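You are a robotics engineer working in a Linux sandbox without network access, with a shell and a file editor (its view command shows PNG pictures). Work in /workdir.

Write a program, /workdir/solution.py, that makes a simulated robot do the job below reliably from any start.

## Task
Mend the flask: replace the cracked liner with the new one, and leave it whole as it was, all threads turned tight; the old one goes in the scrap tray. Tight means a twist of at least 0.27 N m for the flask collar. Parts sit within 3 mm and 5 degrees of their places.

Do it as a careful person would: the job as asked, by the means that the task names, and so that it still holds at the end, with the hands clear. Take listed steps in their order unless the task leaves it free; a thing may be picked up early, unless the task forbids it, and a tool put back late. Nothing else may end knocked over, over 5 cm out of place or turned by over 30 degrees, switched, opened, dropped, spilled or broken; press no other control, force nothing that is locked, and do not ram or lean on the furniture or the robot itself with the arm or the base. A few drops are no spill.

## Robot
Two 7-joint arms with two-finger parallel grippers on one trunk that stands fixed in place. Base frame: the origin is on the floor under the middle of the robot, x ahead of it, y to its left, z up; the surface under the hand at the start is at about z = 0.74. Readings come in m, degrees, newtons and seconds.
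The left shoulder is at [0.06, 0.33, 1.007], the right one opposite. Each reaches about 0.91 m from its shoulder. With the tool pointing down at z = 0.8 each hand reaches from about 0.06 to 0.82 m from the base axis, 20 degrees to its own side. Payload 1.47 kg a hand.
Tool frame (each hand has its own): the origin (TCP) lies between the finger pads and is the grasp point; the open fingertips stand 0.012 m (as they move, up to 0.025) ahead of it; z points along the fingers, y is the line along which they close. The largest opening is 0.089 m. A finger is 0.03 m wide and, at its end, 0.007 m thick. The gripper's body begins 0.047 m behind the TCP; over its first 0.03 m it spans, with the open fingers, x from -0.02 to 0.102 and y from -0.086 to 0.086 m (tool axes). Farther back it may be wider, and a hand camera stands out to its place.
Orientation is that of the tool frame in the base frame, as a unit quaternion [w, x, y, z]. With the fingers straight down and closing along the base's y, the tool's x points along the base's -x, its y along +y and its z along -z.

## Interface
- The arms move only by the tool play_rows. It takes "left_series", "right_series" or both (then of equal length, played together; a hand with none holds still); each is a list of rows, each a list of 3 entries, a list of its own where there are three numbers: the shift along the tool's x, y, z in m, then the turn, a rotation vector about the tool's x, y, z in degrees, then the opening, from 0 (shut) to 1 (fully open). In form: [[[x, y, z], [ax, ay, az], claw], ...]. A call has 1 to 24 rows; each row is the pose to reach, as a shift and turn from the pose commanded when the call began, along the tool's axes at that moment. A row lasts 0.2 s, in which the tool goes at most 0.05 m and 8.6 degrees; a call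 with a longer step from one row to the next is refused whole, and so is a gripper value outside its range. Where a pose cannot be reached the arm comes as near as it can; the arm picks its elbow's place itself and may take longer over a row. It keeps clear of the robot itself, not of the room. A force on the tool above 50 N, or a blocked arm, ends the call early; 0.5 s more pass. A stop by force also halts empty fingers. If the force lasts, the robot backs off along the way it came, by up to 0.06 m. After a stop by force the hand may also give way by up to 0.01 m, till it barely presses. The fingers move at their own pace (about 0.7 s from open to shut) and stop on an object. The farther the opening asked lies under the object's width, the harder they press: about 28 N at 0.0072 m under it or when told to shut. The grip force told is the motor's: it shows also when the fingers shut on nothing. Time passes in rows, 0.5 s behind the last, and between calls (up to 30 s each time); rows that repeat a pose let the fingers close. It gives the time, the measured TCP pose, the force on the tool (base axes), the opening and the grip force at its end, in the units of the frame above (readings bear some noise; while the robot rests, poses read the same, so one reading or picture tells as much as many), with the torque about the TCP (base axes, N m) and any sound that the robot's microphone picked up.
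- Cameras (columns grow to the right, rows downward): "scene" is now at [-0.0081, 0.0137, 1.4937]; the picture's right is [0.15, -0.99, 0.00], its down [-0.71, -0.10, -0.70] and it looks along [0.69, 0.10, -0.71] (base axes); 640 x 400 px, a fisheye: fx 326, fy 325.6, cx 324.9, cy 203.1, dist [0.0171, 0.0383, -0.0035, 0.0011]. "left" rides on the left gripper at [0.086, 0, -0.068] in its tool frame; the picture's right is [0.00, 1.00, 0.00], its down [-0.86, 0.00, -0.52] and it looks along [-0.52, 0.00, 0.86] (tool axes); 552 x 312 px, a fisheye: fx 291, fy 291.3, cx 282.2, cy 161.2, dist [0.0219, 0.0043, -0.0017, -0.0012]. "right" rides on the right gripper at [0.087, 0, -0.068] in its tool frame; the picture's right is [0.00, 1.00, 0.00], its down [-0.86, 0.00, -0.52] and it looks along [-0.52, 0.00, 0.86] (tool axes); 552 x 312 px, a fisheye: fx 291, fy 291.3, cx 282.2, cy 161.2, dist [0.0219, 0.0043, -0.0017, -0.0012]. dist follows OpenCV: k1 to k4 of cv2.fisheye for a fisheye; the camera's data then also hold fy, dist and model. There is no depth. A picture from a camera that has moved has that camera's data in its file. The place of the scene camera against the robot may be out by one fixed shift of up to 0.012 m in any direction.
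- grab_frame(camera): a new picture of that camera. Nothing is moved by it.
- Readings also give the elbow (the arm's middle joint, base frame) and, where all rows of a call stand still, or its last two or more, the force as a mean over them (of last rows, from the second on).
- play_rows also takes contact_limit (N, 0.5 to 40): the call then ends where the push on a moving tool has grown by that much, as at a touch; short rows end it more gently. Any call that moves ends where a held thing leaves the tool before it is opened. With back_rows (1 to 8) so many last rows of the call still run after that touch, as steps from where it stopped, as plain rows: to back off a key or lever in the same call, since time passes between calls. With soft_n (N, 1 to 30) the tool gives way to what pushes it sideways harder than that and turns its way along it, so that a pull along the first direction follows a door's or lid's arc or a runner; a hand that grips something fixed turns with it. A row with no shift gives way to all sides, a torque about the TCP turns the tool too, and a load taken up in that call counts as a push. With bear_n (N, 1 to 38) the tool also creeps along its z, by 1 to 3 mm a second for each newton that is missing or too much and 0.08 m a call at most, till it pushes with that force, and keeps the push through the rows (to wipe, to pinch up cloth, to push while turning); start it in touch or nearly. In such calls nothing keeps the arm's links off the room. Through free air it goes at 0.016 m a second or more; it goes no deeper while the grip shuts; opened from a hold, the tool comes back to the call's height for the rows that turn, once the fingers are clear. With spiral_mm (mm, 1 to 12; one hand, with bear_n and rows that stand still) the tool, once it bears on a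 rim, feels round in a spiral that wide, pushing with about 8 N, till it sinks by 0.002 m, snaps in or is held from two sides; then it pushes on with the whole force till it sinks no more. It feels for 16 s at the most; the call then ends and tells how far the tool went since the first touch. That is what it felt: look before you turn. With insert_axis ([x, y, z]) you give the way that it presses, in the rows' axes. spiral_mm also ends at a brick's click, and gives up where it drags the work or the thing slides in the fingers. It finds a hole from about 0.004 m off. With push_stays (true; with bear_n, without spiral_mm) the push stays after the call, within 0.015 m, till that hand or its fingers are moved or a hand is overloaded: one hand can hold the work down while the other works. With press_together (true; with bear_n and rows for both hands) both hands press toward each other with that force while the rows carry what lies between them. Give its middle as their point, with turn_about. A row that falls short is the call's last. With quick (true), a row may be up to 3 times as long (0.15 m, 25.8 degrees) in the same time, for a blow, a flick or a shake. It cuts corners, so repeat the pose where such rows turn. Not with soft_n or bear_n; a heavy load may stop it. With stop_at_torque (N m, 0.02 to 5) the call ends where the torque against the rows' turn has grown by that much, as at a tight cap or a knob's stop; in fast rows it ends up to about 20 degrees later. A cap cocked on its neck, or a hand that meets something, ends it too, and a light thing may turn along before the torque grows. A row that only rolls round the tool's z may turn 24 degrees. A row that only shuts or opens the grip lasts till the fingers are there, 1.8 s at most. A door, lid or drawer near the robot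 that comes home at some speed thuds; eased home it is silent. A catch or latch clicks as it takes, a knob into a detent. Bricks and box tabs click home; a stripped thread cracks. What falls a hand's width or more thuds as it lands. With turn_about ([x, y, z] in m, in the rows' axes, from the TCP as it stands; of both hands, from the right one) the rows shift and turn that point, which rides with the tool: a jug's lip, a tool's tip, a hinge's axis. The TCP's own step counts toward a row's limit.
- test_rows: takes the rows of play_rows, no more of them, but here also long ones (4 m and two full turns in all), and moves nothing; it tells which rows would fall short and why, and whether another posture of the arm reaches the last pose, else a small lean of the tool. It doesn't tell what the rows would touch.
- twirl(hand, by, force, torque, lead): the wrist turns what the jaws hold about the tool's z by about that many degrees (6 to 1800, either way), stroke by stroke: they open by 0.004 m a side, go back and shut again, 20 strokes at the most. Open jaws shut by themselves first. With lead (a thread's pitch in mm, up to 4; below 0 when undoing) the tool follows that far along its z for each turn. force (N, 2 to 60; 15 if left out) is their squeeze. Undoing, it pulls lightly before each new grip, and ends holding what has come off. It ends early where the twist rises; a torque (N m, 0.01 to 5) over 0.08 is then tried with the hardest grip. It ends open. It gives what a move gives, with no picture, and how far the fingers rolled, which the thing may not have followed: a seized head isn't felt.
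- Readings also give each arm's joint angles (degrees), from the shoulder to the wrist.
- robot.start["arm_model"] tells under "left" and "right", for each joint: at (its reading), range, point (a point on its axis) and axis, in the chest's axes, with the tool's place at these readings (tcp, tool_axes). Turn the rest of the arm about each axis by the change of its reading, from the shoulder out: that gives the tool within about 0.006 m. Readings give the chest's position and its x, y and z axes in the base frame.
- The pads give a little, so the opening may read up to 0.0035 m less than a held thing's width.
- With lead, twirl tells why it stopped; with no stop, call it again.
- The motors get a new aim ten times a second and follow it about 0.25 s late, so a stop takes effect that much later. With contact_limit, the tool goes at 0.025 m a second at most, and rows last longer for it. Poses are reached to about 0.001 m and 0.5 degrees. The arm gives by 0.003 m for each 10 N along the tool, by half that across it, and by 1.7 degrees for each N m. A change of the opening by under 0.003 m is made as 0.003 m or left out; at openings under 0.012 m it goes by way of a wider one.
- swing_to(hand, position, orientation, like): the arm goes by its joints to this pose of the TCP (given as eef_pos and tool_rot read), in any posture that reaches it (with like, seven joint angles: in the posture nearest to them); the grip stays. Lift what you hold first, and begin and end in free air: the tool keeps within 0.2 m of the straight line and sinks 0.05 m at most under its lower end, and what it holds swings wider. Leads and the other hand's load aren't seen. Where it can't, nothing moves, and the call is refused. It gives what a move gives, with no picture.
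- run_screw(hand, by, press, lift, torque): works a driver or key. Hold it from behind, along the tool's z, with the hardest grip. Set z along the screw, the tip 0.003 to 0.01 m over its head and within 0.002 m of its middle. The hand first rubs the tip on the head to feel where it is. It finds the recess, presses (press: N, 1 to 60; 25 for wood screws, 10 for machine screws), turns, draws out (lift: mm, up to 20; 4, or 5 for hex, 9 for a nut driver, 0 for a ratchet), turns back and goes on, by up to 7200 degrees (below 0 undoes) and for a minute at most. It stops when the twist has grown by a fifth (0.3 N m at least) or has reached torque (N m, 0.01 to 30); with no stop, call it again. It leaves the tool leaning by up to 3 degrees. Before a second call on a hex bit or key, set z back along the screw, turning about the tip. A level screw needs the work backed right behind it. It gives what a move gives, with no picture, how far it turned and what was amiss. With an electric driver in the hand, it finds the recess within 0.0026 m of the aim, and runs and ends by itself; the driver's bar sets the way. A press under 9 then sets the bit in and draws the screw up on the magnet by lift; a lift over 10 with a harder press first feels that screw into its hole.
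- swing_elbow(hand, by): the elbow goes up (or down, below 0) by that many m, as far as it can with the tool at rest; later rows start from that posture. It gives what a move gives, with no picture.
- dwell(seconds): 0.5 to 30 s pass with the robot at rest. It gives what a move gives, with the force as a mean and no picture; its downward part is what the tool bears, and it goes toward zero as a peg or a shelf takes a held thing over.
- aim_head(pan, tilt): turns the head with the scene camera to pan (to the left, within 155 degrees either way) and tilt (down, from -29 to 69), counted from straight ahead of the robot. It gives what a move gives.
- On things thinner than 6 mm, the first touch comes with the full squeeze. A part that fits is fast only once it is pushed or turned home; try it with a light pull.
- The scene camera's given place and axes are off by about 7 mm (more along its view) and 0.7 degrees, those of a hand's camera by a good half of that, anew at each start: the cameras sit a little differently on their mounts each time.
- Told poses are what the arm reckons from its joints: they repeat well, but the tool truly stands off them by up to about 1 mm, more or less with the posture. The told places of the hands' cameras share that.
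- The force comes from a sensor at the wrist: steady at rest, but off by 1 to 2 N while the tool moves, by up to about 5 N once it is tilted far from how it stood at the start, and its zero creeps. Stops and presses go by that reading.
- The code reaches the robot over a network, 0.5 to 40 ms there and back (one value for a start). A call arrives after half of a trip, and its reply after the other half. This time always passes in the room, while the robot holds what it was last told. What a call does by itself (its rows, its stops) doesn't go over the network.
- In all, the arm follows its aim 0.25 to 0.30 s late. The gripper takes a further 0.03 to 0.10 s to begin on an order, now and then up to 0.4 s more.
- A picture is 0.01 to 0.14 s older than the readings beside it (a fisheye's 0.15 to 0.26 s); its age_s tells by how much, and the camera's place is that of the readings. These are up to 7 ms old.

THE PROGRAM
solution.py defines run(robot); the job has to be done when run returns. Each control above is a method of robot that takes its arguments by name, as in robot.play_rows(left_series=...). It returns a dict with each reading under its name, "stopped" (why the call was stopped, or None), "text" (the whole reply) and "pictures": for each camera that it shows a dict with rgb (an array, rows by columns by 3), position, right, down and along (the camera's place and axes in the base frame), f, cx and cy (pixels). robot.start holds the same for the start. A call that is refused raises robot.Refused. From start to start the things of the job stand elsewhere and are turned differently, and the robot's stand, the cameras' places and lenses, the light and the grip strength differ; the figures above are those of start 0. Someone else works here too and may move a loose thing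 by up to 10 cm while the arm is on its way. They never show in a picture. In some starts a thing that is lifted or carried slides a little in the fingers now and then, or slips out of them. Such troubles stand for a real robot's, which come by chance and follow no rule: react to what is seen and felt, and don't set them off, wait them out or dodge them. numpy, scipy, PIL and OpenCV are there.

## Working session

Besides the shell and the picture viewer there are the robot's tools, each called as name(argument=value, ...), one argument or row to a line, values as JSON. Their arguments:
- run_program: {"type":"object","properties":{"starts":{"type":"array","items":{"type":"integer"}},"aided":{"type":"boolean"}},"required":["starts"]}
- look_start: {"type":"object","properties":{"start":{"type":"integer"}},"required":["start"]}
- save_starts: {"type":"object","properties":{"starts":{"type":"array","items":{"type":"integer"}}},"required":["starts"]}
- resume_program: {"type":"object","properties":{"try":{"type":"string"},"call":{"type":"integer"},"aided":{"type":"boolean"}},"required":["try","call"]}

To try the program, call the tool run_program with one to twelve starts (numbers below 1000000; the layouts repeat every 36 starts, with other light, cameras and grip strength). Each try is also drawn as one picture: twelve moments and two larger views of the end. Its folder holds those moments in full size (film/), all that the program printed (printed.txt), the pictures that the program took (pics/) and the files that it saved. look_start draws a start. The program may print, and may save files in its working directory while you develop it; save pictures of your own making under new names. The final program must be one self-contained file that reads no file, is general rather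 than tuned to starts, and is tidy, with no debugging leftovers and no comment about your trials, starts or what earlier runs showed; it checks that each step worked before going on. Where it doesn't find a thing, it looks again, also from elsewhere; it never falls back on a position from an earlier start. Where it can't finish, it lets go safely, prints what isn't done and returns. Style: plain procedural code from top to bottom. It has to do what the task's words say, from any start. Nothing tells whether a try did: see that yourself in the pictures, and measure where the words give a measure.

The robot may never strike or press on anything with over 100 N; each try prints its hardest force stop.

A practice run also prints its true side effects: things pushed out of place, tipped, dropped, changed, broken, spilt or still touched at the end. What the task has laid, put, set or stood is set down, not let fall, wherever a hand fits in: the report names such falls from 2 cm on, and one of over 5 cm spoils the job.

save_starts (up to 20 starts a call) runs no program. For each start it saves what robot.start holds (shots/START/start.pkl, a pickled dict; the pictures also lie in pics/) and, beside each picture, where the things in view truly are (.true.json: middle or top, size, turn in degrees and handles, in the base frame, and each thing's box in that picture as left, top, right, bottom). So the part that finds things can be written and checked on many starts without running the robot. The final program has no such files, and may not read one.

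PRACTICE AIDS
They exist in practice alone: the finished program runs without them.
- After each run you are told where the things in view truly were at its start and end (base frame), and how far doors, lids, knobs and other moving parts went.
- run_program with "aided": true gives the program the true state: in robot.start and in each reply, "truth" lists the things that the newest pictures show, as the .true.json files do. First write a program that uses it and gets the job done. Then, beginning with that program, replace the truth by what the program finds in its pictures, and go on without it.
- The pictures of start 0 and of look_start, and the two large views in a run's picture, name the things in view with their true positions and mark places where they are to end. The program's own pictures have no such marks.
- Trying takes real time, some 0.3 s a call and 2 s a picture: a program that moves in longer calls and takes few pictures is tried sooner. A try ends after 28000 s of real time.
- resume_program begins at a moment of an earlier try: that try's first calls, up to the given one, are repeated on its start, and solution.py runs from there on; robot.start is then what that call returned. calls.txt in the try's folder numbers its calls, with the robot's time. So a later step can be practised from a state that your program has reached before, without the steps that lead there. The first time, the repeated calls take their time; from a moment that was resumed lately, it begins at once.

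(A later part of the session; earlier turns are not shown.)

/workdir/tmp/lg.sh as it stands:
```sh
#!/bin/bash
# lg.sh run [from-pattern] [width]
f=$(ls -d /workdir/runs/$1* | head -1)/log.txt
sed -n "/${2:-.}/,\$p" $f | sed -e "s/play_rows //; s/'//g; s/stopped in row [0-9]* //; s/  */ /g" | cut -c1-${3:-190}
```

```bash
cd /workdir; sed -i 's#^f=.*#f=/workdir/runs/$1/log.txt#' tmp/lg.sh; for s in 0 7 12; do echo "--- $s"; tmp/lg.sh 042_start$s "put_on collar" 130 | grep -E "twist|twirl|lower_in" | head -7; done; for s in 1 5 6 4; do echo "--- $s"; tmp/lg.sh 042_start$s "take_seal_off" 200 | sed '/== take_off old/q' | head -8; done; echo --- 4b; tmp/lg.sh 042_start4 "put_on seal"; echo --- 10;  tmp/lg.sh 042_start10 "take_off cup" 300; echo --- 3;  tmp/lg.sh 042_start3 "take_off old"
```

```text
--- 0
 478 #260 [lower_in, put_on] [the left tool went since the first touch: [-0.0015, 0.0018, -0.0063], (left hand): it sank and bears
 484 #261 lower_in True [-0.6 1. 9.9]
 484 #262 twirl [screw_tight, put_on] [fingers rolled: 950.0, strokes: 6] L [0.4332, 0.0751, 0.9453] w 0.0717 R [0.4299, 0.0721, 0
 548 #263 twirl [screw_tight, put_on] [fingers rolled: 133.0, strokes: 3, stopped: the twist at the wrist rose to the torque asked
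 576 #266 [twist_held, screw_tight, put_on] [(left hand): the torque grew by the amount asked; the commanded pose is now the measu
 579 #267 twist 0.0
 579 #268 twirl [screw_tight, put_on] [fingers rolled: 1.0, strokes: 2, stopped: the twist at the wrist rose to the torque asked f
--- 7
 490 #260 lower_in True [-0.3 0.6 9.5]
 490 #261 twirl [screw_tight, put_on] [fingers rolled: 960.0, strokes: 6] L [0.4111, 0.0545, 0.9452] w 0.0728 R [0.4074, 0.0508, 0
 553 #262 twirl [screw_tight, put_on] [fingers rolled: 109.0, strokes: 3, stopped: the twist at the wrist rose to the torque asked
 580 #265 [twist_held, screw_tight, put_on] [(left hand): the torque grew by the amount asked; the commanded pose is now the measu
 583 #266 twist 0.05
 583 #267 twirl [screw_tight, put_on] [fingers rolled: 1.0, strokes: 2, stopped: the twist at the wrist rose to the torque asked f
 598 #270 [twist_held, screw_tight, put_on] [(left hand): the torque grew by the amount asked; the commanded pose is now the measu
--- 12
 483 #260 [lower_in, put_on] [the left tool went since the first touch: [0.0023, 0.0038, -0.0036]] L [0.4403, 0.0812, 0.9523] w 0.
 501 #261 lower_in True [ 0.8 3. 10.2]
 501 #262 twirl [screw_tight, put_on] [fingers rolled: 950.0, strokes: 6] L [0.4401, 0.0802, 0.9455] w 0.0729 R [0.436, 0.0785, 0.
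 566 #263 twirl [screw_tight, put_on] [fingers rolled: 109.0, strokes: 3, stopped: the twist at the wrist rose to the torque asked
 594 #266 [twist_held, screw_tight, put_on] [(left hand): the torque grew by the amount asked; the commanded pose is now the measu
 596 #267 twist 0.02
 596 #268 twirl [screw_tight, put_on] [fingers rolled: 1.0, strokes: 2, stopped: the twist at the wrist rose to the torque asked f
--- 1
 288 #125 == take_seal_off
 305 #137 see_top v24 [liner] shift [-0. 0.3 0. ] err [ 1.8 0.1 -0. ] tilt 0
 307 #140 touch [take_seal_off, run] [0.4482, 0.0905, 0.9511]
 316 #145 look v25 L [0.4474, 0.0907, 0.951] 0.0123 [-2.4, -0.2, 1.5] R [0.4305, 0.0719, 0.9299] 0.0431 [1.6, -1.6, 0.5] [0.436, 0.078, 0.923] 0 [0.437, 0.08, 0.837] 0
 328 #152 shell 0.0796 227 [-25. 66. 56. 140. 154. 70. 132.]
 328 #152 == stand seal [0.388 0.336 0.582]
 337 #158 held v26 seal kept 0.78 [-0.4 -1. -0. 0. ] slid 0.79 [-0.9 -1.2 -0.9 1. ] err [0.2 0.7 0.2] tilt 0
 339 #160 touch [shift_by, stand] [0.3741, 0.3272, 0.774]
--- 5
 288 #125 == take_seal_off
 304 #137 see_top v24 [liner] shift [ 1.7 -0.3 0. ] err [ 1.5 0.3 -0. ] tilt 0
 308 #140 touch [take_seal_off, run] [0.449, 0.0897, 0.9505]
 316 #145 look v25 L [0.4485, 0.0894, 0.9503] 0.0128 [-2.6, 0.6, 0.2] R [0.4299, 0.0694, 0.9294] 0.0428 [2.1, -1.2, -1.5] [0.437, 0.077, 0.924] 0 [0.436, 0.077, 0.837] 0
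 328 #152 shell 0.0792 227 [-16. 56. 51. 141. 157. 75. 143.]
 328 #152 == stand seal [0.612 0.28 0.582]
 334 #157 held v26 seal kept 0.85 [ 1. -1.2 0. -0. ] slid 0.86 [ 1.2 -1.1 0.3 -0.3] err [ 0.3 0.9 -1. ] tilt 0
 336 #159 touch [shift_by, stand] [0.613, 0.2958, 0.7727]
--- 6
 293 #125 == take_seal_off
 311 #137 see_top v24 [liner] shift [-0.2 -0.2 0. ] err [ 0.3 -0.4 -0. ] tilt 0
 314 #140 touch [take_seal_off, run] [0.4286, 0.0892, 0.9516]
 322 #145 look v25 L [0.4289, 0.0894, 0.952] 0.0105 [0.7, 1.2, 0.4] R [0.4097, 0.0683, 0.9301] 0.0449 [-0.4, -1.5, -1.9] [0.418, 0.078, 0.923] 0 [0.418, 0.078, 0.837] 0
 334 #152 shell 0.0799 229 [-33. 78. 59. 142. 148. 65. 122.]
 334 #152 == stand seal [0.484 0.408 0.582]
 335 #154 [move, travel, go_over] [heard: thud, (left hand): the held thing left the tool; the commanded pose is now the measured one] L [0.4626, 0.2844, 1.0138] w 0.0 R [0.416, 0.0759, 0.8207]
--- 4
 299 #126 == take_seal_off
 315 #138 see_top v24 [liner] shift [ 1. -0.4 0. ] err [ 1.7 -1.3 -0. ] tilt 0
 317 #141 touch [take_seal_off, run] [0.3982, 0.1323, 0.952]
 326 #146 look v25 L [0.3977, 0.1324, 0.9518] 0.0116 [-2.2, 1.3, -0.2] R [0.381, 0.1098, 0.9298] 0.0444 [1.3, -1.6, -0.8] [0.388, 0.12, 0.924] 0 [0.387, 0.121, 0.837] 0
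 339 #153 shell 0.0795 234 [-13. 58. 53. 141. 156. 74. 139.]
 339 #153 == stand seal [0.58 0.328 0.582]
 346 #158 held v26 seal kept 0.82 [ 1.4 -0.6 -0. -0. ] slid 0.84 [ 0.6 -0.9 -1.3 0.2] err [ 1.8 -0.6 0.5] tilt 0
 348 #160 touch [shift_by, stand] [0.5813, 0.3435, 0.7742]
--- 4b
 433 #214 == put_on seal
 441 #220 search v34 seal 1 0.01 [0.5793 0.3276 0.582 ] score 0.93 err [ 1.3 -0.4 0. ] tilt 0
 446 #224 close_on True 0.0104 27.2 [ -0. 26. -1. 116. 1. 37. -12.] [0.1, -0.5, -0.7]
 448 #226 [move, rise_to, go_over] [heard: thud, (left hand): the held thing left the tool; the commanded pose is now the measured one] L [0.5814, 0.3427, 1.013] w 0.0 R [0.3858, 0.117, 0.82
--- 10
 98 #61 == take_off cup
 109 #67 close_on True 0.0564 27.9 [ 25. -11. -0. 132. 0. 60. -102.] [0.0, 0.3, -0.1]
 113 #69 == stand cup [0.58 0.272 0.564]
 118 #73 [move, stand, take_off] [heard: thud, (left hand): the held thing left the tool; the commanded pose is now the measured one] L [0.58, 0.2724, 0.9207] w 0.0 R [0.4268, 0.1582, 0.8198]
--- 3
 349 #164 == take_off old liner
 360 #171 close_on True 0.0315 27.4 [ 34. -15. -0. 152. 0. 13. -0.] [0.4, 0.2, 1.3]
 366 #173 == stand old liner [0.524 0.512 0.732]
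 373 #178 held v28 old liner kept 0.67 [ 1.8 0.7 -0. 0. ] slid 0.66 [ 0.5 0.2 -4.2 0.9] err [ 1.4 0.6 -0.3] tilt 1
 375 #180 touch [shift_by, stand] [0.5217, 0.5116, 0.9234]
 379 #182 held v29 old liner kept 0.49 [ 0.2 1.2 -0. 0. ] slid 0.59 [ 4.4 0.7 9.3 -8.2] SLID err [-4.9 -1.6 9.7] tilt 1
```

```bash
cd /workdir; wc -l src/*.py dev/*.py; cat build.sh; cat src/a_head.py src/b_parts.py
```

```text
    34 src/a_head.py
    44 src/b_parts.py
   235 src/c_vision.py
   111 src/d_find.py
   150 src/e_move.py
    82 src/f_plan.py
   474 src/g_job.py
    26 dev/e1.py
    22 dev/e10.py
    17 dev/e11.py
    16 dev/e12.py
    31 dev/e13.py
    12 dev/e2.py
    16 dev/e20.py
    33 dev/e21.py
    29 dev/e22.py
    54 dev/e23.py
    66 dev/e24.py
    74 dev/e25.py
    43 dev/e26.py
    48 dev/e27.py
    42 dev/e28.py
    22 dev/e3.py
    23 dev/e4.py
    24 dev/e5.py
    13 dev/e6.py
    23 dev/e7.py
    22 dev/e8.py
    14 dev/e9.py
    77 dev/geo.py
    25 dev/hooks.py
   124 dev/lib0.py
    50 dev/off.py
    79 dev/shim.py
  2155 total
#!/bin/bash
# build.sh dev|nosave|final [state file to resume from]
cd /workdir
cat src/[a-z]_*.py > solution.py
if [ "$1" != final ]; then
  { echo; [ "$1" = nosave ] && echo "SAVE = False" || echo "SAVE = True"
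    if [ -n "$2" ]; then python3 -c "import zlib,base64;print('RESUME = %r' % base64.b64encode(zlib.compress(open('$2','rb').read())).decode())"; else echo "RESUME = None"; fi
    echo "_HOOKS = r'''"; cat dev/hooks.py; echo "'''"; cat dev/shim.py; } >> solution.py
fi
python3 -c "import solution" && wc -l solution.py; rm -rf __pycache__
"""Mend the flask: swap its cracked liner for the new one.

The right hand holds the shell from the side at a clear work spot. The left hand takes the flask apart and builds it
up again. Parts are found by fitting their outlines, as bodies of revolution, to the edges in the pictures.
"""
from types import SimpleNamespace

import cv2
import numpy as np
from scipy import ndimage
from scipy.optimize import least_squares
from scipy.spatial.transform import Rotation

UP = np.array([0.0, 0.0, 1.0])
TABLE = 0.740
TRAY, TRAY_RIM = (0.125, 0.06), 0.768     # half length and width, height of the rim
CELL = 0.004
SHOULDER = {'left': np.array([0.06, 0.33, 1.007]), 'right': np.array([0.06, -0.33, 1.007])}
WIDE = 0.0889                             # the grippers' full opening
SIDE_GRIP = TABLE + 0.080                 # the fingers pass between the handle's bars at this height
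SIDE_POSTURE = [-28, 76, 60, 130, 153, 62, 125]   # right arm with its wrist housing turned up, off the table
DIP = 7                                   # the right hand dips by this much to keep its wrist over the tray's rim
LEAN = 30                                 # the left hand leans by this much to reach the liners


class Stuck(Exception):
    """The job cannot go on."""


class Lost(Exception):
    """What the hand held has left it."""


now = SimpleNamespace()

# Each part as it sits in the whole flask, in mm: the profile's corners (radius, height over the flask's foot,
# 1 for a crease that shows as an edge), further circles that show, and circles on which its colour shows.
PARTS = {
    'shell': dict(profile=[(43, 0, 1), (43, 5, 1), (40, 6, 1), (40, 122, 1), (38, 122.1, 1), (38, 136, 1)],
                  circles=[(35, 136)], colour='orange', skin=[(40, 40), (40, 105)]),
    'liner': dict(profile=[(26, 8, 0), (32.5, 20, 0), (32.5, 135, 0), (16.2, 162, 0), (16.2, 186, 1)],
                  circles=[(12.5, 186)], colour=None, skin=[]),
    'seal': dict(profile=[(22.3, 158, 1), (22.3, 170, 1)],
                 circles=[(17.3, 170)], colour='cream', skin=[(20, 170)]),
    'collar': dict(profile=[(41, 122, 1), (41, 140, 0), (39, 148, 0), (34, 160, 0), (25, 176, 1), (24, 176.1, 0), (24, 194, 1)],
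                   circles=[(17, 194)], colour='black', skin=[(36, 156), (20, 194)]),
    'stopper': dict(profile=[(10, 174, 1), (12.5, 194, 0), (19.4, 194.1, 1), (19.4, 209, 0), (17, 212, 0)],
                    circles=[], colour='red', skin=[(12, 212), (20, 203)]),
    'cup': dict(profile=[(28.3, 176, 1), (27.5, 220, 0), (25.5, 222, 0)],
                circles=[], colour='orange', skin=[(15, 222), (28, 200)]),
}
WHOLE = ['shell', 'collar', 'cup']

# How each part is handled, in m. grip: the grasp point's height over the flask's foot; beside: its distance from the
# part's axis (the seal is taken by its wall); gape and width: the opening before and after gripping; entry: how far
# over its place the part first meets the flask; rest: how far over its place the hand can lower it unforced;
# span and push: the opening and the force (N) with which the fingertips press on its top.
HANDLING = {
    'cup': SimpleNamespace(grip=0.209, beside=0, gape=0.081, width=0.0558, entry=0.037, rest=0, span=0, push=8),
    'stopper': SimpleNamespace(grip=0.2205, beside=0, gape=0.064, width=0.0392, entry=0.021, rest=0.007, span=0, push=30),
    'collar': SimpleNamespace(grip=0.202, beside=0, gape=0.073, width=0.048, entry=0.066, rest=0.01, span=0.033, push=3),
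    'seal': SimpleNamespace(grip=0.1915, beside=-0.015, gape=0.023, width=0.0107, entry=0.03, rest=0.02, span=0.039, push=3),
    'liner': SimpleNamespace(grip=0.191, beside=0, gape=0.058, width=0.0329, entry=0.129, rest=0, span=0.022, push=3),
}


def part_of(thing):
    return thing.split()[-1]


def ways(thing):
    return HANDLING[part_of(thing)]


def extent(thing):
    """The radius of a thing and the heights of its foot and top over its origin."""
    profile = np.array(PARTS[part_of(thing)]['profile']) / 1000
    return profile[:, 0].max(), profile[0, 1], profile[-1, 1]
```

```bash
cd /workdir; cat src/c_vision.py src/d_find.py
```

```text
# ---------------------------------------------------------------- geometry

def unit(v):
    return v / np.linalg.norm(v, axis=-1, keepdims=True)


def heading(degrees):
    return np.array([np.cos(np.radians(degrees)), np.sin(np.radians(degrees)), 0.0])


def bearing(v):
    return np.degrees(np.arctan2(v[1], v[0]))


def frame(z, x):
    """Rotation matrix with this z axis and an x axis as near as can be to the one given."""
    z = unit(np.asarray(z, float))
    x = unit(x - z * (x @ z))
    return np.column_stack([x, np.cross(z, x), z])


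def turn(degrees):
    return Rotation.from_rotvec(degrees, degrees=True).as_matrix()


def at_height(p, z):
    return np.array([p[0], p[1], z], float)


def apart(a, b):
    return np.hypot(a[0] - b[0], a[1] - b[1])


# ---------------------------------------------------------------- pictures

def develop(picture, tool=None, width=None):
    """A picture with its edge images. A hand's picture also keeps where the fingers were."""
    rgb = cv2.GaussianBlur(picture['rgb'].astype(np.float32), (0, 0), 0.9)
    gx, gy = cv2.Sobel(rgb, -1, 1, 0) / 8, cv2.Sobel(rgb, -1, 0, 1) / 8
    tensor = np.dstack([(gx * gx).sum(2), (gx * gy).sum(2), (gy * gy).sum(2)])
    energy = tensor[..., 0] + tensor[..., 2]
    noise = 6 + 6 * np.percentile(energy, 30)
    grain = np.dstack([tensor[..., 0] - tensor[..., 2], 2 * tensor[..., 1]]) / (energy + noise)[..., None]
    return SimpleNamespace(
        rgb=rgb, tensor=tensor, noise=noise, grain=grain, tool=tool, width=width, floor=0,
        eye=np.array(picture['position'], float),
        axes=unit(np.array([picture['right'], picture['down'], picture['along']], float)),
        focal=np.array([picture['f'], picture['fy']]), centre=np.array([picture['cx'], picture['cy']]),
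        dist=picture['dist'])


def remounted(view, error):
    """The view with its camera shifted (m) and turned (degrees) along its own axes."""
    return SimpleNamespace(**{**vars(view), 'eye': view.eye + error[:3] @ view.axes,
                              'axes': turn(error[3:6]).T @ view.axes})


def pixels(view, points):
    c = (points - view.eye) @ view.axes.T
    r = np.hypot(c[..., 0], c[..., 1]) + 1e-12
    angle = np.arctan2(r, c[..., 2])
    a2, k = angle * angle, view.dist
    scale = angle * (1 + a2 * (k[0] + a2 * (k[1] + a2 * (k[2] + a2 * k[3])))) / r
    return view.centre + view.focal * c[..., :2] * scale[..., None]


def sample(image, uv):
    flat = np.zeros((uv[..., 0].size // 512 * 512 + 512, 2), np.float32)
    flat[:uv[..., 0].size] = uv.reshape(-1, 2)
    values = cv2.remap(image, flat.reshape(-1, 512, 2), None, cv2.INTER_LINEAR)
    return values.reshape(len(flat), -1)[:uv[..., 0].size].reshape(uv.shape[:-1] + (-1,))


def in_sight(view, points):
    """Which points lie in the picture and not behind the camera's own fingers."""
    uv = pixels(view, points)
    seen = ((uv > 2) & (uv < np.array(view.rgb.shape[1::-1]) - 3)).all(-1) & (points[..., 2] > view.floor)
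    if view.tool is not None:
        p, eye = (points - view.tool[0]) @ view.tool[1], (view.eye - view.tool[0]) @ view.tool[1]
        for x in (0.016, 0.0, -0.016):
            share = (eye[0] - x) / np.maximum(eye[0] - p[..., 0], 1e-6)
            q = eye + share[..., None] * (p - eye)
            out, back = np.abs(q[..., 1]) - view.width / 2, finger_reach(view.width) - q[..., 2]
            thickness = np.interp(back, [0.009, 0.011, 0.025, 0.045], [0.010, 0.017, 0.02, 0.06])
            seen &= ~((share < 1.05) & (out > -0.0015) & (out < thickness) & (back > -0.003))
    return seen


def finger_reach(width):
    """How far the fingertips stand ahead of the grasp point."""
    return np.interp(width, [0, 0.014, 0.025, 0.037, 0.055, 0.08, 0.089], [0.0243, 0.0252, 0.0252, 0.0243, 0.022, 0.0154, 0.012])


def is_colour(rgb, colour):
    red, green, blue = np.moveaxis(rgb, -1, 0)
    high, low = rgb.max(-1), rgb.min(-1)
    if colour == 'orange':
        return (red > 1.25 * green) & (green > 1.15 * blue) & (red > 40)
    if colour == 'red':
        return (red > 1.4 * green) & (green < 1.35 * blue + 5) & (red > 30)
    if colour == 'cream':
        return (low > 80) & (low > 0.65 * high)
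    return (high < 110) & (high - low < 30)


# ---------------------------------------------------------------- outlines

def circle(radius, height, spacing=0.003):
    phi = np.linspace(0, 2 * np.pi, max(12, int(2 * np.pi * radius / spacing)), endpoint=False)
    cos, sin = np.cos(phi), np.sin(phi)
    return np.column_stack([radius * cos, radius * sin, height + 0 * phi]), np.column_stack([-sin, cos, 0 * phi])


def hidden_by(names, points, eye):
    """Which points, given in the parts' own frame, lie behind these parts."""
    way = unit(eye - points)
    steps = np.array([1.5, 3, 5, 8, 11, 15, 20, 26, 33, 41, 50, 60, 75, 90, 110, 135, 160]) / 1000
    q = points[:, None] + steps[:, None] * way[:, None]
    hidden = np.zeros(len(points), bool)
    for name in names:
        r, h = np.array(PARTS[name]['profile'])[:, :2].T / 1000
        hidden |= (np.hypot(q[..., 0], q[..., 1]) < np.interp(q[..., 2], h, r, 0, 0) - 0.0003).any(1)
    return hidden


def outline(names, origin, axis, eye, others=()):
    """Points on the edges that these parts show from the eye, the edges' directions, and points of known colour."""
    basis = frame(axis, eye - origin + 1e-6)
    local_eye = (eye - origin) @ basis
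    away, _, high = local_eye
    edges, skins = [], []
    for name in names:
        part = PARTS[name]
        corners = np.array(part['profile'])
        r, h = corners[:, 0] / 1000, corners[:, 1] / 1000
        dr, dh = np.diff(r, prepend=0, append=0), np.diff(h, prepend=h[0], append=h[-1])
        for i in range(len(r)):
            p, t = circle(r[i], h[i])
            facing = [dh[j] * (away * t[:, 1] - r[i]) - dr[j] * (high - h[i]) > 0 for j in (i, i + 1)]
            keep = (facing[0] | facing[1]) if corners[i, 2] else (facing[0] != facing[1])
            edges.append((p[keep], t[keep]))
            cos = (r[i] + dr[i] / dh[i] * (high - h[i])) / away if i else 1
            if abs(cos) < 1:
                count = round(np.hypot(dr[i], dh[i]) / 0.003)
                back = (np.arange(count) + 0.5) / max(count, 1)
                for sin in (np.sqrt(1 - cos * cos), -np.sqrt(1 - cos * cos)):
                    step = np.array([dr[i] * cos, dr[i] * sin, dh[i]])
                    p = np.array([r[i] * cos, r[i] * sin, h[i]]) - back[:, None] * step
                    edges.append((p, np.tile(unit(step), (count, 1))))
        edges += [circle(a / 1000, b / 1000) for a, b in part['circles']]
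        for a, b in part['skin']:
            p = circle(a / 1000, b / 1000, 0.008)[0]
            p = p[~hidden_by([*names, *others], p, local_eye)]
            skins.append((part['colour'], origin + p @ basis.T))
    points, tangents = (np.concatenate(v) for v in zip(*edges))
    shown = ~hidden_by([*names, *others], points, local_eye)
    return origin + points[shown] @ basis.T, tangents[shown] @ basis.T, skins


def normals_in(view, points, tangents):
    uv = pixels(view, points)
    along = unit(pixels(view, points + 1e-4 * tangents) - uv + 1e-9)
    return uv, np.stack([-along[..., 1], along[..., 0]], -1)


def match(view, shape, shifts=np.zeros((1, 3)), blur=0.0):
    """How well an outline lies on the picture's edges and colours, from 0 to 1, at each of these shifts."""
    points, tangents, skins = shape
    moved = points + shifts[:, None]
    seen = in_sight(view, moved)
    n = normals_in(view, points, tangents)[1]
    grain = sample(blurred_grain(view, blur), pixels(view, moved))
    agreement = grain[..., 0] * (n[:, 0] ** 2 - n[:, 1] ** 2) + grain[..., 1] * 2 * n[:, 0] * n[:, 1]
    score = (agreement * seen).sum(1) / np.maximum(seen.sum(1), 0.55 * len(points))
    right, shown = np.ones(len(shifts)), np.ones(len(shifts))
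    for colour, skin in skins:
        if len(skin):
            moved = skin + shifts[:, None]
            seen = in_sight(view, moved)
            right += (is_colour(sample(view.rgb, pixels(view, moved)), colour) & seen).sum(1)
            shown += seen.sum(1)
    return score * np.minimum(1, 1.5 * right / shown)


def blurred_grain(view, blur):
    if not blur:
        return view.grain
    if getattr(view, 'blur', None) != blur:
        view.blur, view.soft_grain = blur, cv2.GaussianBlur(view.grain, (0, 0), blur)
    return view.soft_grain


def nearest_edges(view, points, tangents, reach):
    """For each outline point: the pixel of the edge that lies across it within reach, its normal and a weight."""
    uv, n = normals_in(view, points, tangents)
    offsets = np.arange(-reach - 1, reach + 1.01, 0.5)
    t = sample(view.tensor, uv[:, None] + offsets[:, None] * n[:, None])
    across = t[..., 0] * n[:, :1] ** 2 + 2 * t[..., 1] * n[:, :1] * n[:, 1:] + t[..., 2] * n[:, 1:] ** 2
    clear = np.maximum(2 * across - t[..., 0] - t[..., 2], 0) / (t[..., 0] + t[..., 2] + 2 * view.noise)
    strength = np.sqrt(np.maximum(across, 0))
    before, here, after = strength[:, :-2], strength[:, 1:-1], strength[:, 2:]
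    merit = ((here > before) & (here >= after)) * clear[:, 1:-1] * here ** 0.3 * np.exp(-(offsets[1:-1] / reach) ** 2)
    best = (np.arange(len(uv)), merit.argmax(1))
    bend = np.minimum(before[best] - 2 * here[best] + after[best], -1e-6)
    offset = offsets[1:-1][best[1]] + np.clip(0.25 * (before[best] - after[best]) / bend, -0.5, 0.5)
    weight = clear[:, 1:-1][best] * (merit[best] > 0) * in_sight(view, points)
    return uv + offset[:, None] * n, n, weight


def fit(scene, spread, reaches=(6, 4, 2.5, 2)):
    """Adjusts parameters, which start at zero and are expected within spread, till the outlines lie on edges.

    scene(parameters) gives a list of (view, part names, origin, axis, names of parts that may hide them).
    """
    spread = np.array(spread, float)
    x = np.zeros(len(spread))
    for reach in reaches:
        found = []
        for view, names, origin, axis, others in scene(x * spread):
            points, tangents, _ = outline(names, origin, axis, view.eye, others)
            local = (points - origin) @ frame(axis, view.eye - origin + 1e-6)
            found.append((local, *nearest_edges(view, points, tangents, reach)))

        def misses(x):
            out = [x]
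            for (view, _, origin, axis, _), (local, uv, n, weight) in zip(scene(x * spread), found):
                points = origin + local @ frame(axis, view.eye - origin + 1e-6).T
                miss = ((pixels(view, points) - uv) * n).sum(1) / (0.25 * reach)
                out.append(np.sign(miss) * np.sqrt(weight * np.log1p(miss * miss)))
            return np.concatenate(out)

        x = least_squares(misses, x, method='lm', max_nfev=12 * (len(x) + 1)).x
    return x * spread


# ---------------------------------------------------------------- finding things

def settle(views, names, origin):
    """The place of upright parts, refined from a close guess, and how well they match there."""
    shift = fit(lambda s: [(v, names, origin + [*s, 0], UP, ()) for v in views], [0.02, 0.02], (5, 3, 2))
    origin = origin + [*shift, 0]
    return origin, best_views([match(v, outline(names, origin, UP, v.eye)) for v in views])[0]


def best_views(scores):
    """The mean over the better half of the views, since not every view shows every place."""
    return np.sort(scores, axis=0)[len(scores) // 2:].mean(0)


def search(views, names, middle, radius, taken=()):
    """The best place for upright parts within radius of middle, but for those taken, and how well they match there."""
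    top = middle + UP * np.mean([PARTS[n]['profile'][-1][1] for n in names]) / 1000
    step = 2.5 * np.mean([np.linalg.norm(v.eye - top) / v.focal[0] for v in views])
    cell = step * (np.mgrid[:13, :13, :1].reshape(3, -1).T - [6, 6, 0])
    count = int(np.ceil(radius / (13 * step) - 0.5))
    found = []
    for tile in 13 * step * np.mgrid[-count:count + 1, -count:count + 1, :1].reshape(3, -1).T:
        if np.linalg.norm(tile) < radius + 9 * step:
            scores = best_views([match(v, outline(names, middle + tile, UP, v.eye), cell, 1.5) for v in views])
            for place in taken:
                scores[np.linalg.norm((middle + tile + cell - place)[:, :2], axis=1) < 0.06] = -1
            found.append((scores.max(), middle + tile + cell[scores.argmax()]))
    found.sort(key=lambda f: -f[0])
    return max((settle(views, names, origin) for _, origin in found[:4]), key=lambda f: f[1])


def mounting_error(views, names, origins):
    """How a hand camera truly sits, from differently turned views of standing parts; and where these stand."""
    middle = np.mean(origins, axis=0)
    marks = [outline(names, origin, UP, v.eye)[0] - origin for v, origin in zip(views, origins)]
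    spread = np.array([0.004] * 3 + [0.5] * 3 + [0.02] * 2)

    def misses(x):
        x = x * spread
        return np.concatenate([x / spread] + [
            (pixels(remounted(v, x), middle + [*x[6:], 0] + m[::8]) - pixels(v, origin + m[::8])).ravel() / 3
            for v, origin, m in zip(views, origins, marks)])

    rough = least_squares(misses, np.zeros(8)).x * spread
    x = rough + fit(lambda d: [(remounted(v, rough + d), names, middle + [*(rough + d)[6:], 0], UP, ()) for v in views],
                    spread, (5, 3, 2, 2))
    return x[:6], middle + [*x[6:], 0]


def handle_bearing(sightings):
    """The direction in which the handle points, from (view, flask origin) pairs."""
    path = np.array([(0.046, 0.028), (0.074, 0.028), (0.081, 0.036), (0.081, 0.099), (0.074, 0.107), (0.046, 0.107)])
    bearings = np.arange(0, 360, 3)
    scores = np.zeros(len(bearings))
    for view, origin in sightings:
        for i, degrees in enumerate(bearings):
            corners = path[:, :1] * heading(degrees) + path[:, 1:] * UP
            bars = [np.linspace(corners[k], corners[k + 1], n) for k, n in ((0, 6), (2, 14), (4, 6))]
            line, along = np.concatenate(bars), np.concatenate([np.tile(unit(b[1] - b[0]), (len(b), 1)) for b in bars])
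            shown = ~hidden_by(WHOLE, line, view.eye - origin)
            line, along = origin + line[shown], along[shown]
            if len(line):
                side = 0.006 * unit(np.cross(along, view.eye - line))
                shape = np.concatenate([line + side, line - side]), np.tile(along, (2, 1)), [('black', line)]
                scores[i] += shown.mean() * match(view, shape, blur=1.0)[0]
    return bearings[ndimage.gaussian_filter1d(scores, 1, mode='wrap').argmax()]


def ground_grid(z):
    """Points of the level plane in front of the robot, a map cell apart."""
    x, y = np.mgrid[0.1:1.05:CELL, -0.6:0.9:CELL]
    return np.dstack([x, y, z + 0 * x])


def find_tray(view, near):
    """The middle of the tray, the bearing of its long side and how well it matches."""
    grid = ground_grid(TRAY_RIM)
    seen = in_sight(view, grid)
    rgb = sample(view.rgb, pixels(view, grid))
    gx, gy = cv2.Sobel(rgb, -1, 0, 1) / 8, cv2.Sobel(rgb, -1, 1, 0) / 8
    xx, xy, yy = (gx * gx).sum(2), (gx * gy).sum(2), (gy * gy).sum(2)
    grain = [(g * seen / (xx + yy + 4 * view.noise)).astype(np.float32) for g in (xx - yy, 2 * xy)]
    dark = (is_colour(rgb, 'black') & seen).astype(np.float32)
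    u, v = np.mgrid[-36:37, -36:37] * CELL
    best = None, None, -1
    for degrees in range(-90, 90, 3):
        cos, sin = heading(degrees)[:2]
        a, b = np.abs(u * cos + v * sin) - TRAY[0], np.abs(v * cos - u * sin) - TRAY[1]
        ends, sides = [np.exp(-((c + 0.003) / 0.005) ** 2) * (d < -0.01) for c, d in ((a, b), (b, a))]
        inside = (np.maximum(a, b) < -0.025) * 1.0
        along = grain[0] * (cos * cos - sin * sin) + grain[1] * 2 * cos * sin
        score = (0.4 * cv2.filter2D(along, -1, ends / ends.sum()) - 0.6 * cv2.filter2D(along, -1, sides / sides.sum()))
        score = score * (0.5 + 0.5 * cv2.filter2D(dark, -1, inside / inside.sum()))
        score = score * (np.linalg.norm((grid - near)[..., :2], axis=-1) < 0.45)
        if score.max() > best[2]:
            best = grid[np.unravel_index(score.argmax(), score.shape)], degrees, score.max()
    return best


def bare_table(view, near):
    """The map cells that this picture shows as bare table: the largest plain patch around a point on it."""
    grid = ground_grid(TABLE)
    uv = pixels(view, grid)
    soft = cv2.GaussianBlur(np.log(view.rgb + 10), (0, 0), 1.0)
    slope = np.sqrt((cv2.Sobel(soft, -1, 1, 0) ** 2 + cv2.Sobel(soft, -1, 0, 1) ** 2).mean(2)) / 8
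    plain = (sample(cv2.dilate(slope, np.ones((2, 2))), uv)[..., 0] < 0.022) & in_sight(view, grid)
    patches = ndimage.label(ndimage.binary_opening(plain, iterations=2))[0]
    around = patches[np.linalg.norm((grid - near)[..., :2], axis=-1) < 0.25]
    return patches == np.bincount(around[around > 0], minlength=2).argmax()
```

```bash
cd /workdir; cat src/e_move.py src/f_plan.py
```

```text
# ---------------------------------------------------------------- moving

def tool(hand):
    w, x, y, z = now.reading[hand + '_tool_rot']
    return np.array(now.reading[hand + '_eef_pos'], float), Rotation.from_quat([x, y, z, w]).as_matrix()


def width(hand):
    return now.reading[hand + '_gripper_width']


def pointing(degrees, lean=0):
    """Fingers down, with the camera on the side of this bearing; leaning lifts the fingertips toward that side."""
    return frame(heading(degrees) * np.sin(np.radians(lean)) - UP * np.cos(np.radians(lean)), heading(degrees))


def sideways(degrees, lift=0):
    """Fingers level, or lifted by an angle, and the camera on top, for a hand that comes from this bearing."""
    return frame(UP * np.tan(np.radians(lift)) - heading(degrees), UP)


def outward(p, hand='left'):
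    return bearing(p - SHOULDER[hand])


def wrap(degrees):
    return (degrees + 180) % 360 - 180


def move(hand, p, R=None, step=0.04, touch=None, **options):
    """Moves the tool straight to a pose, ending at a touch of so many newtons. Tells whether it got there."""
    p0, R0 = now.aim[hand]
    R = R0 if R is None else R
    shift, spin = (p - p0) @ R0, Rotation.from_matrix(R0.T @ R).as_rotvec(degrees=True)
    count = int(np.ceil(max(np.linalg.norm(shift) / step, np.linalg.norm(spin) / 7.5, 1) - 1e-6))
    shares = np.arange(1, min(count, 24) + 1) / count
    rows = [[(shift * s).tolist(), (spin * s).tolist(), now.opening[hand] / WIDE] for s in shares]
    if touch:
        options['contact_limit'] = touch
    now.reading = now.robot.play_rows(**{hand + '_series': rows}, **options)
    share = shares[-1]
    if now.reading['stopped'] and shift @ shift > 1e-8:
        share = (tool(hand)[0] - p0) @ (p - p0) / (shift @ shift)
    now.aim[hand] = p0 + share * (p - p0), R0 @ turn(spin * share)
    astray = np.linalg.norm(tool(hand)[0] - now.aim[hand][0]) > 0.012
    if astray:
        now.aim[hand] = tool(hand)
    check_hold(hand)
    if now.reading['stopped'] or astray:
        return False
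    return count <= 24 or move(hand, p, R, step, **options)


def check_hold(hand):
    held = now.held[hand]
    if held and ('left the' in (now.reading['stopped'] or '') or width(hand) < held.width - 0.008):
        now.held[hand] = None
        raise Lost(held.thing)


def shift_by(hand, offset, **options):
    return move(hand, now.aim[hand][0] + offset, **options)


def rise_to(z, **options):
    p = now.aim['left'][0]
    return p[2] >= z or move('left', at_height(p, z), **options)


def arm_pose(hand, joints):
    """The tool's position and orientation at these joint angles."""
    start = now.robot.start
    model = start['arm_model'][hand]
    turns = turn(unit(np.array(model['axis'])) * (joints - np.array(model['at']))[:, None])
    p, R = np.array(start['chest position']), np.array(start['chest axes']).T
    for point, Q in zip(np.array(model['point']), turns):
        p, R = p + R @ (point - Q @ point), R @ Q
    return p + R @ model['tcp'], R @ np.array(model['tool_axes']).T


def posture(hand, p, R, like=None):
    """Joint angles near to like that reach a pose, or None."""
    if like is None:
        like = [-outward(p), -10, 0, 110, 0, 70, wrap(bearing(R[:, 0]) - outward(p))]
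    low, high = (np.array(now.robot.start['arm_model'][hand]['range']) + [8, -8]).T
    like = np.clip(like, low + 1, high - 1)

    def misses(joints):
        q, Q = arm_pose(hand, joints)
        return np.concatenate([1000 * (q - p), 300 * Rotation.from_matrix(Q @ R.T).as_rotvec(), 0.01 * (joints - like)])

    result = least_squares(misses, like, bounds=(low, high), max_nfev=60)
    return result.x if np.linalg.norm(result.fun[:6]) < 1 else None


def swing(hand, p, R, like=None):
    """Takes an empty hand through free air to a pose, in a posture well inside the joints' ranges."""
    joints = posture(hand, p, R, like)
    if joints is None:
        return False
    x, y, z, w = Rotation.from_matrix(R).as_quat().tolist()
    try:
        now.reading = now.robot.swing_to(hand=hand, position=[float(v) for v in p], orientation=[w, x, y, z],
                                         like=joints.tolist())
    except now.robot.Refused:
        return False
    now.aim[hand] = tool(hand) if now.reading['stopped'] else (np.array(p, float), R)
    return not now.reading['stopped']


def travel(p, R):
    """Takes the left hand across to a pose, turning it the way round that its wrist allows."""
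    if not now.held['left'] and swing('left', p, R):
        return
    p0, R0 = now.aim['left']
    roll = wrap(bearing(R[:, 0]) - outward(p)) - now.reading['left_joint angles'][6] + outward(p) - outward(p0)
    roll += wrap(bearing(R[:, 0]) - bearing(R0[:, 0]) - roll)
    halfway = abs(roll) < 120 or move('left', (p0 + p) / 2, turn(UP * roll / 2) @ R0, step=0.03)
    if not (halfway and move('left', p, R, step=0.03)):
        raise Stuck('the left hand could not get to where it was needed')


def grip(hand, opening):
    now.opening[hand] = min(opening, WIDE)
    now.reading = now.robot.play_rows(**{hand + '_series': [[[0, 0, 0], [0, 0, 0], now.opening[hand] / WIDE]]})


def release(hand, opening):
    now.held[hand] = None
    grip(hand, opening)


def pause():
    now.reading = now.robot.dwell(seconds=0.5)


def load():
    """The weight on the left wrist, up to a constant."""
    pause()
    return -now.reading['left_mean force'][2]


def look(camera):
    pause()
    picture = now.robot.grab_frame(camera=camera)['pictures'][camera]
    if camera == 'scene':
        return develop(picture)
    return remounted(develop(picture, tool(camera), width(camera)), now.mount[camera])


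# ---------------------------------------------------------------- choosing places

def from_tray(points):
    along = heading(now.tray[1])
    offset = points - now.tray[0]
    return np.hypot(np.maximum(np.abs(offset @ along) - TRAY[0], 0),
                    np.maximum(np.abs(offset @ np.cross(UP, along)) - TRAY[1], 0))


def from_line(points, a, b):
    way = (b - a)[:2]
    offset = (points - a)[..., :2]
    share = np.clip(offset @ way / (way @ way + 1e-9), 0, 1)
    return np.linalg.norm(offset - share[..., None] * way, axis=-1)


def bare_spots(radius):
    """Points of the table with at least this much bare table around them."""
    return ground_grid(TABLE)[::2, ::2][ndimage.distance_transform_edt(now.bare)[::2, ::2] * CELL > radius]


def obstacles(but):
    """What stands about, with the right hand, as upright cylinders (place, radius, top)."""
    things = [(origin, extent(t)[0], origin[2] + extent(t)[2]) for t, origin in now.places.items() if t != but]
    arm = [(now.flask + s * heading(now.side), r, TABLE + 0.19)
           for s, r in ((0, 0.055), (0.06, 0.09), (0.13, 0.07), (0.2, 0.07), (0.27, 0.07))]
    return things + arm + [(now.flask + 0.08 * heading(now.handle), 0.015, TABLE + 0.115)]


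def hand_bearing(thing, origin):
    """The bearing for the left hand's camera that leaves most room for taking a thing here, and that room."""
    z = origin[2] + ways(thing).grip
    rolls = np.arange(-140, 141, 10)
    angles = np.radians(outward(origin) + rolls)
    room = np.full(len(rolls), 0.04)
    for place, radius, top in obstacles(thing):
        dx, dy = (place - origin)[:2]
        x, y = dx * np.cos(angles) + dy * np.sin(angles), np.abs(dy * np.cos(angles) - dx * np.sin(angles))
        boxes = [(-0.016, 0.016, 0.07)] + [(-0.05, 0.05, 0.088), (0, 0.11, 0.035)] * int(top > z + 0.03)
        for low, high, half in boxes:
            room = np.minimum(room, np.hypot(x - np.clip(x, low, high), np.maximum(y - half, 0)) - radius)
    handy = now.reading['left_joint angles'][6] if now.held['left'] else -90
    best = (room - 2e-5 * np.abs(rolls - handy)).argmax()
    return outward(origin) + rolls[best], room[best]


def work_spot(home):
    """A clear place for the flask that both hands reach well."""
    spots = bare_spots(0.055)
    wrists = spots + 0.15 * unit(at_height(SHOULDER['right'], TABLE) - spots)
    spots = spots[(spots[:, 0] > 0.36) & (from_tray(spots) > 0.09) & (from_tray(wrists) > 0.07)
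                  & (np.linalg.norm((spots - now.places['new liner'])[:, :2], axis=1) > 0.19)]
    cost = np.linalg.norm(spots - [0.44, 0.08, TABLE], axis=1)
    if not len(spots) or cost.min() > 0.15:
        raise Stuck('there is no clear spot to work at')
    return spots[cost.argmin()]


def parking_spot(thing):
    """The origin at which to stand a thing: on bare table near the flask, with room for the hand."""
    radius, foot, _ = extent(thing)
    tall = part_of(thing) == 'liner'
    spots = bare_spots(max(radius + 0.025, 0.05))
    reach = np.linalg.norm((spots - SHOULDER['left'])[:, :2], axis=1)
    spots = spots[(reach > (0.40 if tall else 0.27)) & (reach < (0.72 if tall else 0.60))]
    room = np.minimum(from_line(spots, now.flask, now.flask + heading(now.side)) - 0.19, spots[:, 1] - now.flask[1] + 0.02)
    for other, origin in now.places.items():
        if other != thing:
            gap = 0.17 if tall or part_of(other) == 'liner' else radius + extent(other)[0] + 0.045
            room = np.minimum(room, np.linalg.norm((spots - origin)[:, :2], axis=1) - gap)
    if tall:
        room = np.minimum(room, from_line(spots, now.flask, now.home) - 0.17)
        if 'new liner' in now.places and thing != 'new liner':
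            room = np.minimum(room, from_line(spots, now.flask, now.places['new liner']) - 0.13)
    cost = np.linalg.norm(spots - now.flask, axis=1) + 20 * np.maximum(-room, 0)
    for i in np.argsort(cost)[:400]:
        origin = spots[i] - UP * foot
        if room[i] > -0.03 and (tall or hand_bearing(thing, origin)[1] > 0.02):
            return origin
    raise Stuck('there is no room to put the %s down' % thing)
```

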